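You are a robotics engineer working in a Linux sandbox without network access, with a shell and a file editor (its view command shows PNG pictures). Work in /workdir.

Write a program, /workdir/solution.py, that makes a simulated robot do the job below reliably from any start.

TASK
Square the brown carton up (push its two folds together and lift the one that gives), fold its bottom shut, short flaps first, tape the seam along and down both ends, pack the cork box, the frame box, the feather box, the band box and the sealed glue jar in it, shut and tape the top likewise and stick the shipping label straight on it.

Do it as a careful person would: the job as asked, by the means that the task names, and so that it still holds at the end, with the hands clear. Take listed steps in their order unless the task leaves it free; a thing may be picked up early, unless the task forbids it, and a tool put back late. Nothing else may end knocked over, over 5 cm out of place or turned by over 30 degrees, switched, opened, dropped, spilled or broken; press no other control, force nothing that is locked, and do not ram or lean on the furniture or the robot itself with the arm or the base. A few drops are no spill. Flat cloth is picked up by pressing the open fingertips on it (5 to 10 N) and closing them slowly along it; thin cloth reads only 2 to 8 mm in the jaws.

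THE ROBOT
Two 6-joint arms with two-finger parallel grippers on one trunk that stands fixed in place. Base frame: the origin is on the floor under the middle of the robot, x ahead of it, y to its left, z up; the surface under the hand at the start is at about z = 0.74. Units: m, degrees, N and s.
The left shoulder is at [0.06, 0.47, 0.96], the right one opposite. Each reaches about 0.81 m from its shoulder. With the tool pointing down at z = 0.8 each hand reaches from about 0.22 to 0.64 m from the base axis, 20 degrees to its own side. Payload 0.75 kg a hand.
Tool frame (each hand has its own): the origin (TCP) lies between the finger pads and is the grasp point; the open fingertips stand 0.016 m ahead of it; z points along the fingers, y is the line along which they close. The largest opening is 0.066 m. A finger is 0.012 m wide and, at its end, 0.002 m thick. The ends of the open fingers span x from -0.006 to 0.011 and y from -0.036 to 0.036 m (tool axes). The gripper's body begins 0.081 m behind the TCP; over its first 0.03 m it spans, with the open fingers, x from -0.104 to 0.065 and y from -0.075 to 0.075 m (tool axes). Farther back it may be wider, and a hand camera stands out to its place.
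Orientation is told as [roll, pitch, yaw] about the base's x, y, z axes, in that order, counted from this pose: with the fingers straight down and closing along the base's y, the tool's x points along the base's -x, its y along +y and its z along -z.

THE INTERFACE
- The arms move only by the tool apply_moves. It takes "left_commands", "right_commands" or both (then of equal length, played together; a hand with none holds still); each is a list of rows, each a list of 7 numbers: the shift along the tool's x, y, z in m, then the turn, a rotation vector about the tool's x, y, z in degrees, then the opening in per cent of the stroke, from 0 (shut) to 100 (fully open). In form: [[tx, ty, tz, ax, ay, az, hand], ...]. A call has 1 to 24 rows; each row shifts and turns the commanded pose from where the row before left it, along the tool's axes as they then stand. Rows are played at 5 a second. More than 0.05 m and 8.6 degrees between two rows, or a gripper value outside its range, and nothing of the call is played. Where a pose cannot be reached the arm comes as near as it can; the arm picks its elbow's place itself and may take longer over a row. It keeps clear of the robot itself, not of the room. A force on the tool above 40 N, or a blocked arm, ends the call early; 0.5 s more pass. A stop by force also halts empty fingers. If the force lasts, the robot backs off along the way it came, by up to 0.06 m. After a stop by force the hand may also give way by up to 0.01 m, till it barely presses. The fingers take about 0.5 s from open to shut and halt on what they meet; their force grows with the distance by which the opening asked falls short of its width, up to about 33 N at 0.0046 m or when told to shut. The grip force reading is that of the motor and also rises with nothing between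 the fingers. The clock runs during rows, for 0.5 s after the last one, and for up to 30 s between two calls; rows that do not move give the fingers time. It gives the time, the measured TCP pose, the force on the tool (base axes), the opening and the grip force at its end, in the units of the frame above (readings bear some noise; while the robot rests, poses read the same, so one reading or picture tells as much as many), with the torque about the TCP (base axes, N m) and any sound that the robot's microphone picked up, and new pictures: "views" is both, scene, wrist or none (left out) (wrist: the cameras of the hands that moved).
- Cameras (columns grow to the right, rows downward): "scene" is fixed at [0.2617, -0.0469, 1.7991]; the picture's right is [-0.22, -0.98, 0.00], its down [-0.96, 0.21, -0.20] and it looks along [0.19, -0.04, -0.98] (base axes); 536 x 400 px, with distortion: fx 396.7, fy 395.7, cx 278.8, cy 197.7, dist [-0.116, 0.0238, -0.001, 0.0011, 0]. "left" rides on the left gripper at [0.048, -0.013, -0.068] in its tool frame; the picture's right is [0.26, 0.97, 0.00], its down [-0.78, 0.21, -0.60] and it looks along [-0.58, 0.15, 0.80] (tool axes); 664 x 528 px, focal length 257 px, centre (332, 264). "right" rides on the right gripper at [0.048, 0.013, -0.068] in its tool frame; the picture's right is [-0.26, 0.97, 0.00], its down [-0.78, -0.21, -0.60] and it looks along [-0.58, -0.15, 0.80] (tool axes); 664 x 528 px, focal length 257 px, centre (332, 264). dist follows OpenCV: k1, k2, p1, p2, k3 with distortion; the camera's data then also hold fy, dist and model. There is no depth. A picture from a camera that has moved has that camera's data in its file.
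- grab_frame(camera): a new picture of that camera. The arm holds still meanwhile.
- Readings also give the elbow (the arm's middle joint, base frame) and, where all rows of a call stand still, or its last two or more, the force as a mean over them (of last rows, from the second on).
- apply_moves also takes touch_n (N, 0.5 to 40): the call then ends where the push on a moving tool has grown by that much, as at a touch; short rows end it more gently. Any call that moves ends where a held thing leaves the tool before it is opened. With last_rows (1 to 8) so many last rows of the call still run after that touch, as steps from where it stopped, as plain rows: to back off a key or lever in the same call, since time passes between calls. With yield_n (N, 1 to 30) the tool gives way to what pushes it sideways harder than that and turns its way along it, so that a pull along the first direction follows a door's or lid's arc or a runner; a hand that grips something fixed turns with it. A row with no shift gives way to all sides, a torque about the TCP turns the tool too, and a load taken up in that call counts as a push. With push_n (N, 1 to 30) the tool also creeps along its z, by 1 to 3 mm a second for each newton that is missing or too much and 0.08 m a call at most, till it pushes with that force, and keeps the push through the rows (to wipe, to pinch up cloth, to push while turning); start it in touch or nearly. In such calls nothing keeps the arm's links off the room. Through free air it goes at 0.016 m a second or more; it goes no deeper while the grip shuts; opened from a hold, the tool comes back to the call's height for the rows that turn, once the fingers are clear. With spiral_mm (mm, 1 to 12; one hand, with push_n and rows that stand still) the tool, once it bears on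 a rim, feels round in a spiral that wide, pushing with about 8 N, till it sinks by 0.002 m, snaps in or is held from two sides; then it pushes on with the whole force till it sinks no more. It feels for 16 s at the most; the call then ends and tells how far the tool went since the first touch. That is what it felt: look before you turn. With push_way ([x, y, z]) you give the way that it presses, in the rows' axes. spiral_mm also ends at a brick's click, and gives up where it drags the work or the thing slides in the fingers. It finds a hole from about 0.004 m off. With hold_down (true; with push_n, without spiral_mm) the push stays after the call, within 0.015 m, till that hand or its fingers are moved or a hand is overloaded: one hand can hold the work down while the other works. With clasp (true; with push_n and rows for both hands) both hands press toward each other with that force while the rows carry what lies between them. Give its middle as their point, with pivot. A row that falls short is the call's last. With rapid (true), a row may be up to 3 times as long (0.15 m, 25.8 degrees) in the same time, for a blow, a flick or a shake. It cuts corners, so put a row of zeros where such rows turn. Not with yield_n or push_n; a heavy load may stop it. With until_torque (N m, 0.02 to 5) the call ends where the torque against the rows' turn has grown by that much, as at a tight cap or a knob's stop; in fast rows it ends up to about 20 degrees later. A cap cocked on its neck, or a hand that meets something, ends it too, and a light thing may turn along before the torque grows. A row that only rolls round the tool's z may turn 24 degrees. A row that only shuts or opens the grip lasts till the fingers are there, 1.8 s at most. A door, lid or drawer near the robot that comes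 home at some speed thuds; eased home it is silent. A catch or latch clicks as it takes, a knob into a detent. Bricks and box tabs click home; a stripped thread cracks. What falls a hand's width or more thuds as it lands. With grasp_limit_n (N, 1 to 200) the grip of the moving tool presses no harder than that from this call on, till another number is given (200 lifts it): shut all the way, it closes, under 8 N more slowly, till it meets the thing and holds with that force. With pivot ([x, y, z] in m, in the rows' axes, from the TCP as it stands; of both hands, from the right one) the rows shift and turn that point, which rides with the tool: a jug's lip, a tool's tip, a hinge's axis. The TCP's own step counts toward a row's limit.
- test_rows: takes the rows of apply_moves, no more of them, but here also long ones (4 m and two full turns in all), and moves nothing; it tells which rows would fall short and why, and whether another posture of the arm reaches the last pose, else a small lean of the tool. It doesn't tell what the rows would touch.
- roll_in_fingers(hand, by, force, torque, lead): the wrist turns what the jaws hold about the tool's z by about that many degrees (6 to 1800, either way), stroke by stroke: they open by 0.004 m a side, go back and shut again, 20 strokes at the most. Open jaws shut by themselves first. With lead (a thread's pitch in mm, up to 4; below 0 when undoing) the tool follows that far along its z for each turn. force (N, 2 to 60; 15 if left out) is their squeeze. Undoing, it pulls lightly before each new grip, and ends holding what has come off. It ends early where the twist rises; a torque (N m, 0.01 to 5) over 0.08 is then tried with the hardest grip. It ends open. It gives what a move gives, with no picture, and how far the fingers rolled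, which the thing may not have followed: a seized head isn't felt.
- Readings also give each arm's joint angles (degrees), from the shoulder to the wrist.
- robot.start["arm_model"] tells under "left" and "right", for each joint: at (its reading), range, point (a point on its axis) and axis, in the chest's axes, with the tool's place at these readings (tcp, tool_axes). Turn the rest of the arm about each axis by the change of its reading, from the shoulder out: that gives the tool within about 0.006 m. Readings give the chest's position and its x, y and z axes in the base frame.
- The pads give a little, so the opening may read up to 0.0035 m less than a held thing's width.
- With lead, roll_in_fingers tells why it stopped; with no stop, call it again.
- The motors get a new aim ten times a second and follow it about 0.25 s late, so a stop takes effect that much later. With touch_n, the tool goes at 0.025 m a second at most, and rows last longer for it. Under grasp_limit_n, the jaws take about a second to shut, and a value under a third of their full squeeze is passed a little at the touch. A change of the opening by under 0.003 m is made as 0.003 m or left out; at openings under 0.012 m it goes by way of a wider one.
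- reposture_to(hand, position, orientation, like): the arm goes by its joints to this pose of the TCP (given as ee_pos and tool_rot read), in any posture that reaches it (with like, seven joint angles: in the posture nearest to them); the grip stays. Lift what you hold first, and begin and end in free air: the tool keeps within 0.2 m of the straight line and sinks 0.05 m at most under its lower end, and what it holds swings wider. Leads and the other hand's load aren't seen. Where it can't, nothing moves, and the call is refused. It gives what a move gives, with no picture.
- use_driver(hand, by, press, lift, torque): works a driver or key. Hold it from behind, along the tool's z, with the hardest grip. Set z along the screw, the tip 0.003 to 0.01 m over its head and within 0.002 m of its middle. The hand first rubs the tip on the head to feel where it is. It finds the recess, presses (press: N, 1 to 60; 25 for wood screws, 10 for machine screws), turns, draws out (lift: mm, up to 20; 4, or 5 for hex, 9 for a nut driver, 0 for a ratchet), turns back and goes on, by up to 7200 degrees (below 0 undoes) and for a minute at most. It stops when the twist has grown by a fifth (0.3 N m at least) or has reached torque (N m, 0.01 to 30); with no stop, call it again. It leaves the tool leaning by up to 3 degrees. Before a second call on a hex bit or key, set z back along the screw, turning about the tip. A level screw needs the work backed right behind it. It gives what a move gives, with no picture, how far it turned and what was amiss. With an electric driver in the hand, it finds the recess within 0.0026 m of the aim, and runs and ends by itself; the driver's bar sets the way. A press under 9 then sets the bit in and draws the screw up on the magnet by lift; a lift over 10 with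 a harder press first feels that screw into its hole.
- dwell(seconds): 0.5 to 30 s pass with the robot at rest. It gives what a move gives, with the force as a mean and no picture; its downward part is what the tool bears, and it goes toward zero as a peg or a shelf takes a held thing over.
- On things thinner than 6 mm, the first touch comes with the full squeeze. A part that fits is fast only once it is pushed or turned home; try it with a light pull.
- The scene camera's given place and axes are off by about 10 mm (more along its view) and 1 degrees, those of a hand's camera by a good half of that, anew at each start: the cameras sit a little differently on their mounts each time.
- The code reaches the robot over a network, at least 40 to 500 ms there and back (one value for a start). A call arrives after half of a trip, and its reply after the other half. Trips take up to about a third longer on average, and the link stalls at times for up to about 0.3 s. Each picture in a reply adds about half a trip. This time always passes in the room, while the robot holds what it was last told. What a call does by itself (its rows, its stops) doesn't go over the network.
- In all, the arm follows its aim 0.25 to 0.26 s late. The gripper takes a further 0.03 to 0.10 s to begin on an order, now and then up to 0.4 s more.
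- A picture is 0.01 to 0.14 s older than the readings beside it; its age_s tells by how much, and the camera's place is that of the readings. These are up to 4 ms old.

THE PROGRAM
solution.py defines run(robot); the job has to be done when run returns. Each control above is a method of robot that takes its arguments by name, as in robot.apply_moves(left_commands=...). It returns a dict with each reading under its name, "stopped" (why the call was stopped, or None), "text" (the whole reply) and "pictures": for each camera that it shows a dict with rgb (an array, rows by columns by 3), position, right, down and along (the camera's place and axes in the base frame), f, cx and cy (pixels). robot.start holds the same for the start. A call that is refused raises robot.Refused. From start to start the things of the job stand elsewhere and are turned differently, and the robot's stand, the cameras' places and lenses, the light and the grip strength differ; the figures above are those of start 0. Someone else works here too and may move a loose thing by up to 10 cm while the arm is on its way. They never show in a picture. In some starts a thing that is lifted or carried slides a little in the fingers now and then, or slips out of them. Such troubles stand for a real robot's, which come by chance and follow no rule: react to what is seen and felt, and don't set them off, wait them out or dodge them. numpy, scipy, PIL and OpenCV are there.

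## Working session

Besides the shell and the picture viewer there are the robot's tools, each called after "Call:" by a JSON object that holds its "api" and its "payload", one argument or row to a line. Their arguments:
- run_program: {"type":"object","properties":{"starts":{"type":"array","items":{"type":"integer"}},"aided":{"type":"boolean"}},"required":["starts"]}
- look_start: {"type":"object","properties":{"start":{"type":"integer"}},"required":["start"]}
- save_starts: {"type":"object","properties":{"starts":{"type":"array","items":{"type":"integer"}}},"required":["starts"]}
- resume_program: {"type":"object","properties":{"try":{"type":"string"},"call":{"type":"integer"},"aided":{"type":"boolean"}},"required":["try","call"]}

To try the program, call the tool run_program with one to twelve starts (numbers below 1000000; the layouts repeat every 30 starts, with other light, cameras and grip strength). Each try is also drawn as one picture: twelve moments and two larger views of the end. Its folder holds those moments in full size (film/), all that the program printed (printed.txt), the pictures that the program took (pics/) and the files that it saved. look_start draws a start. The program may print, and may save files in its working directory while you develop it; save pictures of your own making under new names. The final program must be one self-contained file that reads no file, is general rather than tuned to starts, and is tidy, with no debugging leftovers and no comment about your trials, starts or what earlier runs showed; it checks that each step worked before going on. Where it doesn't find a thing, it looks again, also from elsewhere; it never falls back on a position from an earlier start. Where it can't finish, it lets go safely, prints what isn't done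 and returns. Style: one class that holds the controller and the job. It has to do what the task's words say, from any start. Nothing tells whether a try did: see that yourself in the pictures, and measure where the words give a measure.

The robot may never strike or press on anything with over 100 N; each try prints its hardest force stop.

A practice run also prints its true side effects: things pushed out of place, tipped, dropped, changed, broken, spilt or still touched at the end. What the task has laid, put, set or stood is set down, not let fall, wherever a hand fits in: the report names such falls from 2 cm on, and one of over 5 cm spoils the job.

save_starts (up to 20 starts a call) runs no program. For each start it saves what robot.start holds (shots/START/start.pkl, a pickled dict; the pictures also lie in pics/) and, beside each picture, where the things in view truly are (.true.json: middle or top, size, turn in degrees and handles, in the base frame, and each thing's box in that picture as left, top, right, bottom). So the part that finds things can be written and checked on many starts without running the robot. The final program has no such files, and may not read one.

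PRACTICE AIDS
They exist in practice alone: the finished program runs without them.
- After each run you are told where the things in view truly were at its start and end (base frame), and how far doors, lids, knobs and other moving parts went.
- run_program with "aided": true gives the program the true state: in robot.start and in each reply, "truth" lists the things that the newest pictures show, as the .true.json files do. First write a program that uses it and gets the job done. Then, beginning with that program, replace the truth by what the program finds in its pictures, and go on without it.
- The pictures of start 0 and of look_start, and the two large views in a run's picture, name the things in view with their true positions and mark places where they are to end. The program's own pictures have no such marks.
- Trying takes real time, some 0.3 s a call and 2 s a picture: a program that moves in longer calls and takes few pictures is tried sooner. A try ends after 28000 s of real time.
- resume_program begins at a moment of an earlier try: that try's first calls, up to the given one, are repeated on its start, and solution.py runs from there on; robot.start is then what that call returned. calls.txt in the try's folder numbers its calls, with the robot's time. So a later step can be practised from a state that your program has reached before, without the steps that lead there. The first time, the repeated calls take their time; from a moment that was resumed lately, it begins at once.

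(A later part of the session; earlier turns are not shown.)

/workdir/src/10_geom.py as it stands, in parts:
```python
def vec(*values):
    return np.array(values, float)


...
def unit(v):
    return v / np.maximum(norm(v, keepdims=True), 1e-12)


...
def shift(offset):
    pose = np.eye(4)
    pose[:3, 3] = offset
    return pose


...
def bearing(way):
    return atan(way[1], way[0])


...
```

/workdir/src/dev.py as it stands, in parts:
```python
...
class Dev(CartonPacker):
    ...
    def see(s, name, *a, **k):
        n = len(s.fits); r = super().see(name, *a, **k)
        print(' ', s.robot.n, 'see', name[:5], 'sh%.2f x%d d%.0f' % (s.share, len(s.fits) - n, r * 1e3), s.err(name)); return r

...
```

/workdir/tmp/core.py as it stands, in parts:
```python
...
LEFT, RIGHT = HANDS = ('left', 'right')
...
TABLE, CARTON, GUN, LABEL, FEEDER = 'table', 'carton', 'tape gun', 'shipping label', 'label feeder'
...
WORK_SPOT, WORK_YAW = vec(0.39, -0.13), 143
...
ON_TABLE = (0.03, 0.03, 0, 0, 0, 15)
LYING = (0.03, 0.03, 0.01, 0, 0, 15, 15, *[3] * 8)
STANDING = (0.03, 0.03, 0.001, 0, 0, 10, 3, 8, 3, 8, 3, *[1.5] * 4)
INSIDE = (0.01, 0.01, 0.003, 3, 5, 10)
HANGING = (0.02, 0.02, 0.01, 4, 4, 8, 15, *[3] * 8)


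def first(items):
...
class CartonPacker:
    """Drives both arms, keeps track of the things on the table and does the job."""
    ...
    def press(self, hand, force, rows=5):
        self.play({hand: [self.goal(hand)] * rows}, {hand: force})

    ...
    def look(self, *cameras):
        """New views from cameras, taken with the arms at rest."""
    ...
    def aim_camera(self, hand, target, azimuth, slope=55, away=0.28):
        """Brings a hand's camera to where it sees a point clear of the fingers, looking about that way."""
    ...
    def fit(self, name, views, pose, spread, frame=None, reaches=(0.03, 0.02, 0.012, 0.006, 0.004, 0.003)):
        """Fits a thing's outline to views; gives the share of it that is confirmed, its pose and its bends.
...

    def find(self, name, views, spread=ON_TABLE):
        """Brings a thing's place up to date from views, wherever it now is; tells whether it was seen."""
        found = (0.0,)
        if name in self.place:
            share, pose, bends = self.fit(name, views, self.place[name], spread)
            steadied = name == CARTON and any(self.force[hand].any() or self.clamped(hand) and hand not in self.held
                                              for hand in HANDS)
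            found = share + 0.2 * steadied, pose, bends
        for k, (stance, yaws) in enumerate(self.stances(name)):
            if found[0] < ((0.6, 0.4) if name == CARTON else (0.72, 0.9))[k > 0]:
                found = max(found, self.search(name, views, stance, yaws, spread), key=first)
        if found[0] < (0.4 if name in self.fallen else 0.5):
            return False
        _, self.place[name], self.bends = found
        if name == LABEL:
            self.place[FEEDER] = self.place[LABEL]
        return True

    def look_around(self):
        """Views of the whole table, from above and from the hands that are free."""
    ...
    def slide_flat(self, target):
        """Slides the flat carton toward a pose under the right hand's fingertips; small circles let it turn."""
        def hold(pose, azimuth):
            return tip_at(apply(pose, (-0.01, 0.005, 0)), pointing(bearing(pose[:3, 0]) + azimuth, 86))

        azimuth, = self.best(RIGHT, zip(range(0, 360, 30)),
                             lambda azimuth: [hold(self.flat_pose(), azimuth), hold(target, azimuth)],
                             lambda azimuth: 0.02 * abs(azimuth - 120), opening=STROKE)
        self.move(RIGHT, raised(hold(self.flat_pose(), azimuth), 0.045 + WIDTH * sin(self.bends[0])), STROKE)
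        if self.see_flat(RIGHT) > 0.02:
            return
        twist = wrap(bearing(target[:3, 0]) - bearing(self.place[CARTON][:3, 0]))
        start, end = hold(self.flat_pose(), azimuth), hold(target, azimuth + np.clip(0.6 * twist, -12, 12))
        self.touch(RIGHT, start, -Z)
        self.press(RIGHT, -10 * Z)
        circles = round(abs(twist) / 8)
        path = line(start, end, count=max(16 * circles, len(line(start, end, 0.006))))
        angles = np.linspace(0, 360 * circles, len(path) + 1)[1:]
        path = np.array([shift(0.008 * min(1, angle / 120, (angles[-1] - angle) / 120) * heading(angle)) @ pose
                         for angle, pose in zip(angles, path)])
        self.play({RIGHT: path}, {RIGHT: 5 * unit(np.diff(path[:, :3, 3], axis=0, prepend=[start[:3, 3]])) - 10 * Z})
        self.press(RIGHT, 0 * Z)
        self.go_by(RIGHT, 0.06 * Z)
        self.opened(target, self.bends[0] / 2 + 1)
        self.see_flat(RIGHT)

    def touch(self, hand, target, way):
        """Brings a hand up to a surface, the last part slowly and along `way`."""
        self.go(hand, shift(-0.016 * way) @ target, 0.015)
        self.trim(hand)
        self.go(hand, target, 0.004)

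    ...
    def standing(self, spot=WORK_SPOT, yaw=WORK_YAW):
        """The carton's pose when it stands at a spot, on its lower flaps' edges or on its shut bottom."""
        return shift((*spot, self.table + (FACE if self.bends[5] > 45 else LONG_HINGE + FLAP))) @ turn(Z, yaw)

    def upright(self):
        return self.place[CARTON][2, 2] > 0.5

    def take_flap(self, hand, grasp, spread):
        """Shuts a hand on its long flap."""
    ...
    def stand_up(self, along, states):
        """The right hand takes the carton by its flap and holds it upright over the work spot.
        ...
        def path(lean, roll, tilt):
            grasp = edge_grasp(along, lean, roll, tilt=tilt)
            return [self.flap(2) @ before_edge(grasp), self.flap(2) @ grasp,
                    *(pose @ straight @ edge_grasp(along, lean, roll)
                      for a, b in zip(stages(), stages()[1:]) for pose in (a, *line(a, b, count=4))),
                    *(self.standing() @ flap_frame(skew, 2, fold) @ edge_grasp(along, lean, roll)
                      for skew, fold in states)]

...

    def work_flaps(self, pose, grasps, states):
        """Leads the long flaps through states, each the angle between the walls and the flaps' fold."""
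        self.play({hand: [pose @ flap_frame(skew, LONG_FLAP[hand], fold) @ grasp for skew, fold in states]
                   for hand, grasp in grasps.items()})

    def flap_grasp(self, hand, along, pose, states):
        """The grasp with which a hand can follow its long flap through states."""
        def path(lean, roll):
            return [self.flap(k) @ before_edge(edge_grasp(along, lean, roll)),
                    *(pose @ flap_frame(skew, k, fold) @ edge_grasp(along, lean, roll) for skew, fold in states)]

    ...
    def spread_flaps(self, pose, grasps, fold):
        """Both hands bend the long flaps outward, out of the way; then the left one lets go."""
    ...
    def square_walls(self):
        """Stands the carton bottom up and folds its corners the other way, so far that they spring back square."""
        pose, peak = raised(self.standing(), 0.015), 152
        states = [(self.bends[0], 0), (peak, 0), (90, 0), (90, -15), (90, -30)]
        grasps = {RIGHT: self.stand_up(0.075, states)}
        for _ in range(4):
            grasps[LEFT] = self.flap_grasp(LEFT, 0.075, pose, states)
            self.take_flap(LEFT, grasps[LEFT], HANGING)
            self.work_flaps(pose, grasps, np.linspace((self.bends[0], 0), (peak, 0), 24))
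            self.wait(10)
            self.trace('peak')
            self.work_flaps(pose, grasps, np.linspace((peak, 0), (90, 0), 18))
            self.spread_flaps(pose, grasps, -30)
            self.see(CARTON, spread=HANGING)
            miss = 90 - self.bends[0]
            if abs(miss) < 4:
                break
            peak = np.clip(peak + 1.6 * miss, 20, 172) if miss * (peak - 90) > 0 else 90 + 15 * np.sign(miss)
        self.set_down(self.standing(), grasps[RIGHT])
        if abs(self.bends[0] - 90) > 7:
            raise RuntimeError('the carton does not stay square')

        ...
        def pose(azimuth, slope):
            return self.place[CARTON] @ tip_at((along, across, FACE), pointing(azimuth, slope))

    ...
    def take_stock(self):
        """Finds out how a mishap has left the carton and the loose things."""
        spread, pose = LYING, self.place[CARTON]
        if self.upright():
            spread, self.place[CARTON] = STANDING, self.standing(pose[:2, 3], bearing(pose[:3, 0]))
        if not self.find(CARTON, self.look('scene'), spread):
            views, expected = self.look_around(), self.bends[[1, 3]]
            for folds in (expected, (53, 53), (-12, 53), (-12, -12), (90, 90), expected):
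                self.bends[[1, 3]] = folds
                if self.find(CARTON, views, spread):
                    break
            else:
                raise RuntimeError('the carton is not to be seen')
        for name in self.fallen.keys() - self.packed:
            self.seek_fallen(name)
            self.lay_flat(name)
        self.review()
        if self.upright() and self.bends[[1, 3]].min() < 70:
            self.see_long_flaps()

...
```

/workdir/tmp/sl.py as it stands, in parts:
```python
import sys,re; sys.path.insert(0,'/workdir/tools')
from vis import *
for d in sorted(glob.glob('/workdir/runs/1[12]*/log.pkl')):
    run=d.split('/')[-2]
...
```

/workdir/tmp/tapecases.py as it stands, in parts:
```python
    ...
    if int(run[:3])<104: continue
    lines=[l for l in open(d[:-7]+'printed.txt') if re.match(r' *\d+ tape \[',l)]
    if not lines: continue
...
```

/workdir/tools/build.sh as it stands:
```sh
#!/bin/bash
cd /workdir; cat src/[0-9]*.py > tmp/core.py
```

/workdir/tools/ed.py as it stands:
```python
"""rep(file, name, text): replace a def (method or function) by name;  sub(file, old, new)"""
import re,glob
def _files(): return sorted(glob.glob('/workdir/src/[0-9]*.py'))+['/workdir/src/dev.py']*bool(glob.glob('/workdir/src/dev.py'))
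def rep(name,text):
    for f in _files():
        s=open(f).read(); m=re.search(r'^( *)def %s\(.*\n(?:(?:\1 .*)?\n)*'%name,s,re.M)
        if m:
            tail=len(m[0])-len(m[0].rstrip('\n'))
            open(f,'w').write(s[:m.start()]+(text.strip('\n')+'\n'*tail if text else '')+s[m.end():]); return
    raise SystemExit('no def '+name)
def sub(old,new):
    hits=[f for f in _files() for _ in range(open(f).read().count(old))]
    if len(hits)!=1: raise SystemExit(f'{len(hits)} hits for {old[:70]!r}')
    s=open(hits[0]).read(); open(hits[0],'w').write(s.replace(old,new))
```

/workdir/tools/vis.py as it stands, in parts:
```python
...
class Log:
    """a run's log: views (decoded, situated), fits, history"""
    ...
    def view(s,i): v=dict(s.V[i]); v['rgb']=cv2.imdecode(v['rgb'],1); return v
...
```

```bash
cd /workdir && grep -n -A3 "^def unit" src/10_geom.py; python3 - <<'E'
import sys; sys.path.insert(0,'tools')
from ed import *
sub('''    def find(self, name, views, spread=ON_TABLE):''','''    def refit(self, name, views, spread):
        """Fits a thing where it is thought to be; a carton whose walls swing freely also with other angles between them."""
        best, bends = self.fit(name, views, self.place[name], spread), self.bends
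        for skew in bends[0] + vec(14, -14, 28, -28) if spread in (LYING, HANGING) else ():
            if best[0] < 0.62 and skew > 0:
                self.bends = np.r_[skew, bends[1:]]
                best = max(best, self.fit(name, views, self.place[name], spread), key=first)
        self.bends = bends
        return best

    def find(self, name, views, spread=ON_TABLE):''')
sub('''            share, pose, bends = self.fit(name, views, self.place[name], spread)
            steadied''','''            share, pose, bends = self.refit(name, views, spread)
            steadied''')
sub('''        spread, pose = LYING, self.place[CARTON]
        if self.upright():
            spread, self.place[CARTON] = STANDING, self.standing(pose[:2, 3], bearing(pose[:3, 0]))
        if not self.find(CARTON, self.look('scene'), spread):
            views, expected = self.look_around(), self.bends[[1, 3]]
            for folds in (expected, (53, 53), (-12, 53), (-12, -12), (90, 90), expected):
                self.bends[[1, 3]] = folds
''','''        pose, expected = self.place[CARTON], self.bends[[0, 1, 3]]
        spread, shapes = LYING, [(skew, 0, 0) for skew in (55, 90, 20)]
        if self.upright():
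            self.place[CARTON] = self.standing(pose[:2, 3], bearing(pose[:3, 0]))
        if abs(expected[0] - 90) < 7:
            spread = STANDING if self.upright() else LYING
            shapes = [(90, 53, 53), (90, -12, 53), (90, -12, -12), (90, 90, 90), (75, -12, -12), (105, -12, -12)]
        if not self.find(CARTON, self.look('scene'), spread):
            views = self.look_around()
            for shape in (expected, *shapes, expected):
                self.bends[[0, 1, 3]] = shape
''')
sub('''        self.touch(RIGHT, start, -Z)
        self.press(RIGHT, -10 * Z)
        circles = round(abs(twist) / 8)
''','''        self.touch(RIGHT, start, -Z)
        self.press(RIGHT, -10 * Z)
        circles = round(abs(twist) / 8)
        if not circles:
            end = shift(0.005 * unit((end - start)[:3, 3])) @ end  # The arm gives so much before the carton moves.
''')
E
tools/build.sh; grep -n "LYING\|HANGING" src/7[468]*.py | cut -c1-160; cat > tmp/hang.py <<'E'
import sys,re; sys.path.insert(0,'/workdir/tools')
from vis import *
for d in sorted(glob.glob('/workdir/runs/1[12]*/log.pkl')):
    run=d.split('/')[-2]
    try: L=Log(run)
    except Exception: continue
    lines={int(l.split()[0]):l for l in open(d[:-7]+'printed.txt') if re.match(r' *\d+ see carto',l)}
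    done=set()
    for f in L.F:
        if f[1]!=CARTON or len(f[3])<2 or tuple(f[3][1])!=HANGING or f[0] in done: continue
        done.add(f[0])
        P=CartonPacker.__new__(CartonPacker); P.__dict__.update(pickle.loads(f[6])); P.reply=[h for h in L.H if h[0]<=f[0]][-1][1]
        if f[5][0]>.62: continue
        try: V=[L.view(i) for i in f[2]]
        except Exception: continue
        r=P.refit(CARTON,V,HANGING); l=lines.get(f[0],'')
        print(run[:3],run[9:],f[0],'old %.2f %.0f new %.2f %.0f'%(f[5][0],f[5][2][0],r[0],r[2][0]),'moved',(1e3*(r[1]-f[5][1])[:3,3]).round(),l[l.find('err'):].strip()[:40])
E
python3 tmp/hang.py 2>&1 | tail -50
```

```text
10:def unit(v):
11-    return v / np.maximum(norm(v, keepdims=True), 1e-12)
12-
13-
src/76_pack.py:77:        self.take_flap(LEFT, grasps[LEFT], HANGING)
110 28 193 old 0.61 90 new 0.63 55 moved [ 1. -2. 11.] err -1,-4,-1/0.3 sq 56(57) bb-3
110 29 173 old 0.60 90 new 0.54 55 moved [5. 0. 6.] err 1,-3,-2/-0.1 sq 55(56) bb-2
110 34 143 old 0.54 54 new 0.84 56 moved [ 0.  0. -5.] err 3,-1,9/1.1 sq 56(54) bb-2
110 37 123 old 0.29 36 new 0.49 67 moved [-3.  3.  1.] err 3,5,2/2.2 sq 55(47) bb-3
111 40 143 old 0.61 90 new 0.60 56 moved [ 1. -1. -7.] err 0,1,-1/-0.0 sq 56(55)
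111 41 124 old 0.36 45 new 0.52 37 moved [ 7. -5.  8.] err 14,-5,5/4.1 sq 56(45) bb-2
111 42 164 old 0.46 52 new 0.49 53 moved [ 1.  1. 11.] err 44,-57,9/-50.8 sq 56(53) bb-2
111 54 172 old 0.54 54 new 0.69 57 moved [-3.  1.  5.] err 3,-1,-1/0.7 sq 56(56) bb-3
111 62 190 old 0.57 56 new 0.56 56 moved [ 1. -0. -3.] err -0,-0,-1/0.3 sq 56(56) bb-3
112 44 223 old 0.55 90 new 0.59 60 moved [2. 0. 3.] err 1,1,0/1.0 sq 56(56) bb-2
112 44 235 old 0.60 91 new 0.83 83 moved [ 3. -1. -1.] err -2,2,1/-0.0 sq 84(91) bb-13 fb-14 rb
119 202 144 old 0.55 90 new 0.69 59 moved [-2.  3. -4.] err 1,-2,6/1.9 sq 56(55) bb-2
119 203 165 old 0.59 90 new 0.61 50 moved [ 2. -8. -7.] err 4,-2,5/1.5 sq 56(52) bb-3
120 206 145 old 0.47 41 new 0.51 66 moved [-1.  2. -5.] err 3,-14,6/-0.0 sq 54(41)
120 206 152 old 0.44 41 new 0.63 68 moved [-7. 24. -6.] err 7,-26,5/-0.0 sq 60(41) bb-4
120 206 159 old 0.52 40 new 0.50 41 moved [ 0. -0. -2.] err 7,-28,4/-0.2 sq 63(40) bb-4
120 206 166 old 0.51 40 new 0.53 40 moved [ 0. -1. -0.] err 8,-27,1/-0.4 sq 65(40) bb-3
120 233 165 old 0.55 90 new 0.68 59 moved [-2. -1. -6.] err 1,-1,5/1.0 sq 56(55) bb-2
120 279 174 old 0.59 90 new 0.58 56 moved [ 0. -0. -1.] err -0,0,4/0.6 sq 56(55) bb-2
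```

```bash
cd /workdir && sed -n 55,95p src/76_pack.py; python3 - <<'E'
import sys; sys.path.insert(0,'tools')
from ed import *
sub('''        """Fits a thing where it is thought to be; a carton whose walls swing freely also with other angles between them."""
        best, bends = self.fit(name, views, self.place[name], spread), self.bends
        for skew in bends[0] + vec(14, -14, 28, -28) if spread in (LYING, HANGING) else ():
            if best[0] < 0.62 and skew > 0:
''','''        """Fits a thing where it is thought to be; the unshut carton also with other angles between its walls."""
        best, bends = self.fit(name, views, self.place[name], spread), self.bends
        swinging = spread in (LYING, HANGING) and bends[1:].max() < 45
        for skew in bends[0] + vec(14, -14, 28, -28):
            if swinging and best[0] < 0.7 and skew > 0:
''')
sub('''HANGING = (0.02, 0.02, 0.01, 4, 4, 8, 15, *[3] * 8)
''','''HANGING = (0.02, 0.02, 0.01, 4, 4, 8, 15, *[3] * 8)
STEADY = (0.003, 0.003, 0.002, 0.5, 0.5, 1, 1)
''')
sub('''    def work_flaps(self''','''    def see_hanging(self):
        """Looks at the carton in the right hand from where its whole outline shows."""
        self.aim_camera(LEFT, self.place[CARTON][:3, 3], WORK_YAW - 200, 45, 0.38)
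        self.see(CARTON, spread=HANGING)

    def work_flaps(self''')
sub('''        grasps = {RIGHT: self.stand_up(0.075, states)}
        for _ in range(4):
            grasps[LEFT] = self.flap_grasp(LEFT, 0.075, pose, states)
            self.take_flap(LEFT, grasps[LEFT], HANGING)
''','''        grasps = {RIGHT: self.stand_up(0.075, states)}
        self.see_hanging()
        for _ in range(4):
            grasps[LEFT] = self.flap_grasp(LEFT, 0.075, pose, states)
            self.take_flap(LEFT, grasps[LEFT], STEADY)
''')
sub('''            self.spread_flaps(pose, grasps, -30)
            self.see(CARTON, spread=HANGING)
''','''            self.spread_flaps(pose, grasps, -30)
            self.see_hanging()
''')
E
cat tools/mk.sh; sed -n 80,120p src/dev.py
```

```text
            self.make_room(room)
        if norm(between(self.place[CARTON], self.tipped(spot, 0))[3:]) > 6:
            self.clasp([self.tipped(spot, 0, lift) for lift in (0.006, 0.003, 0)], (10, 30), 16)
        else:
            self.clasp([*(self.tipped(spot, angle, min(0.006 + angle / 1000, 0.015)) for angle in range(0, 91, 3)),
                        *(self.tipped(spot, 90, lift) for lift in (0.011, 0.007, 0.003, 0))], (0, 0), 18)

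    def turn_over(self):
        """Turns the carton the right way up in two quarter turns, and spreads its long flaps."""
        if self.bends[1] > 45:
            self.place[CARTON] = self.place[CARTON] @ turn(Y, 180)
            self.bends = np.repeat([180 - self.bends[0], 0, 90], [1, 4, 4])
        self.park(*HANDS)
        self.review()
        for _ in range(6):
            if self.place[CARTON][2, 2] < -0.5:
                self.tip_over()
        if self.place[CARTON][2, 2] < -0.5:
            raise RuntimeError('the carton does not tip over')
        self.park(LEFT)
        pose, states = raised(self.standing(), 0.015), np.linspace((90, 0), (90, -58), 8)
        grasps = {RIGHT: self.stand_up(0, states), LEFT: self.flap_grasp(LEFT, 0.04, pose, states)}
        self.take_flap(LEFT, grasps[LEFT], HANGING)
        self.spread_flaps(pose, grasps, -58)
        self.set_down(self.standing(PACKING_SPOT, PACKING_YAW), grasps[RIGHT])
        if self.bends[[1, 3]].max() > -22:
            raise RuntimeError('the long flaps do not stay spread')

    def slot(self, name, height=0.0):
        """The pose of one of the goods at a height over its place in the carton; it leans so that the hand fits in."""
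        x, y, layer, yaw = SLOTS[name]
        x, y = x * np.interp(height, (0.05, 0.09), (1, 0.3)), y * np.interp(height, (0.05, 0.09), (1, 0.8))
        floor = BOARD / 2 - SHORT_HINGE + layer + SIZES[name][2] / 2
        return self.place[CARTON] @ shift((x, y, floor + height)) @ turn(Y, -170 * x) @ turn(Z, yaw)

    def packing_grasps(self, name):
        """The grasp with which the right hand gets one of the goods to its place, for each of its like sides."""
        _, y, _, yaw = SLOTS[name]
        azimuth = 90 * np.sign(y) - yaw

        def grasp(slope, depth, beyond):
#!/bin/bash
# mk.sh [stop] [run step]   (env RETRY=1)
cd /workdir; tools/build.sh; cat tmp/core.py src/dev.py > solution.py; echo "STOP=${1:-99}; RETRY=${RETRY:-0}" >> solution.py
if [ -n "$2" ]; then python3 -c "
import pickle,zlib,sys
m=pickle.load(open('runs/$2/marks.pkl','rb'))[$3]; print('STATE=',repr(zlib.compress(pickle.dumps(m)))); print('resume at call',m[1],file=sys.stderr)" >> solution.py; fi
python3 -m py_compile solution.py
    spy = Spy(robot); spy.P = P = Dev(spy); k0 = 0
    if globals().get('STATE'):
        k0, spy.n, st = pickle.loads(zlib.decompress(STATE)); P.__dict__.update(pickle.loads(st))
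    try:
        if 'main' in globals(): k0 = k = main(P) or 99
        for k, (what, step) in list(enumerate(P.steps()))[k0:]:
            P.marks[k] = (k, spy.n, P.state())
            if k >= globals().get('STOP', 99): break
            print('STEP', k, what, 'call', spy.n, time.strftime('%X'), 'cpu %d' % time.process_time(), 'pics', len(P.views)); P.attempt(step) if globals().get('RETRY') else step()
        else: P.marks[k + 1] = (k + 1, spy.n, P.state()); print('ALL DONE', spy.n)
    except Exception as e:
        print('ERR', spy.n, repr(e)[:200], [f'{f.name}:{f.lineno}' for f in traceback.extract_tb(e.__traceback__)][1:])
    print('END', time.strftime('%X'), 'cpu %d' % time.process_time(), 'pics', len(P.views), 'MB', resource.getrusage(0).ru_maxrss >> 10, 'gripN', max(h[1].get('right_gripper_force', 0) for h in spy.hist)); pickle.dump(P.marks, open('marks.pkl', 'wb')); pickle.dump((P.views, P.fits, spy.hist), open('log.pkl', 'wb')); print(' ' * 2500)
```

```bash
cd /workdir && grep -h "^END" runs/120_*/printed.txt; RETRY=1 tools/mk.sh 3
```

```text
END 08:02:28 cpu 150 pics 287 MB 280 gripN 20.9
END 07:34:14 cpu 223 pics 86 MB 788 gripN 27.6
END 07:58:28 cpu 160 pics 275 MB 736 gripN 33.8
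END 07:59:13 cpu 160 pics 288 MB 748 gripN 33.9
END 07:55:33 cpu 111 pics 256 MB 284 gripN 32.8
END 07:59:37 cpu 156 pics 270 MB 722 gripN 27.0
END 08:09:03 cpu 300 pics 357 MB 743 gripN 24.6
END 07:57:07 cpu 148 pics 273 MB 768 gripN 23.8
END 07:57:56 cpu 147 pics 279 MB 743 gripN 33.7
```

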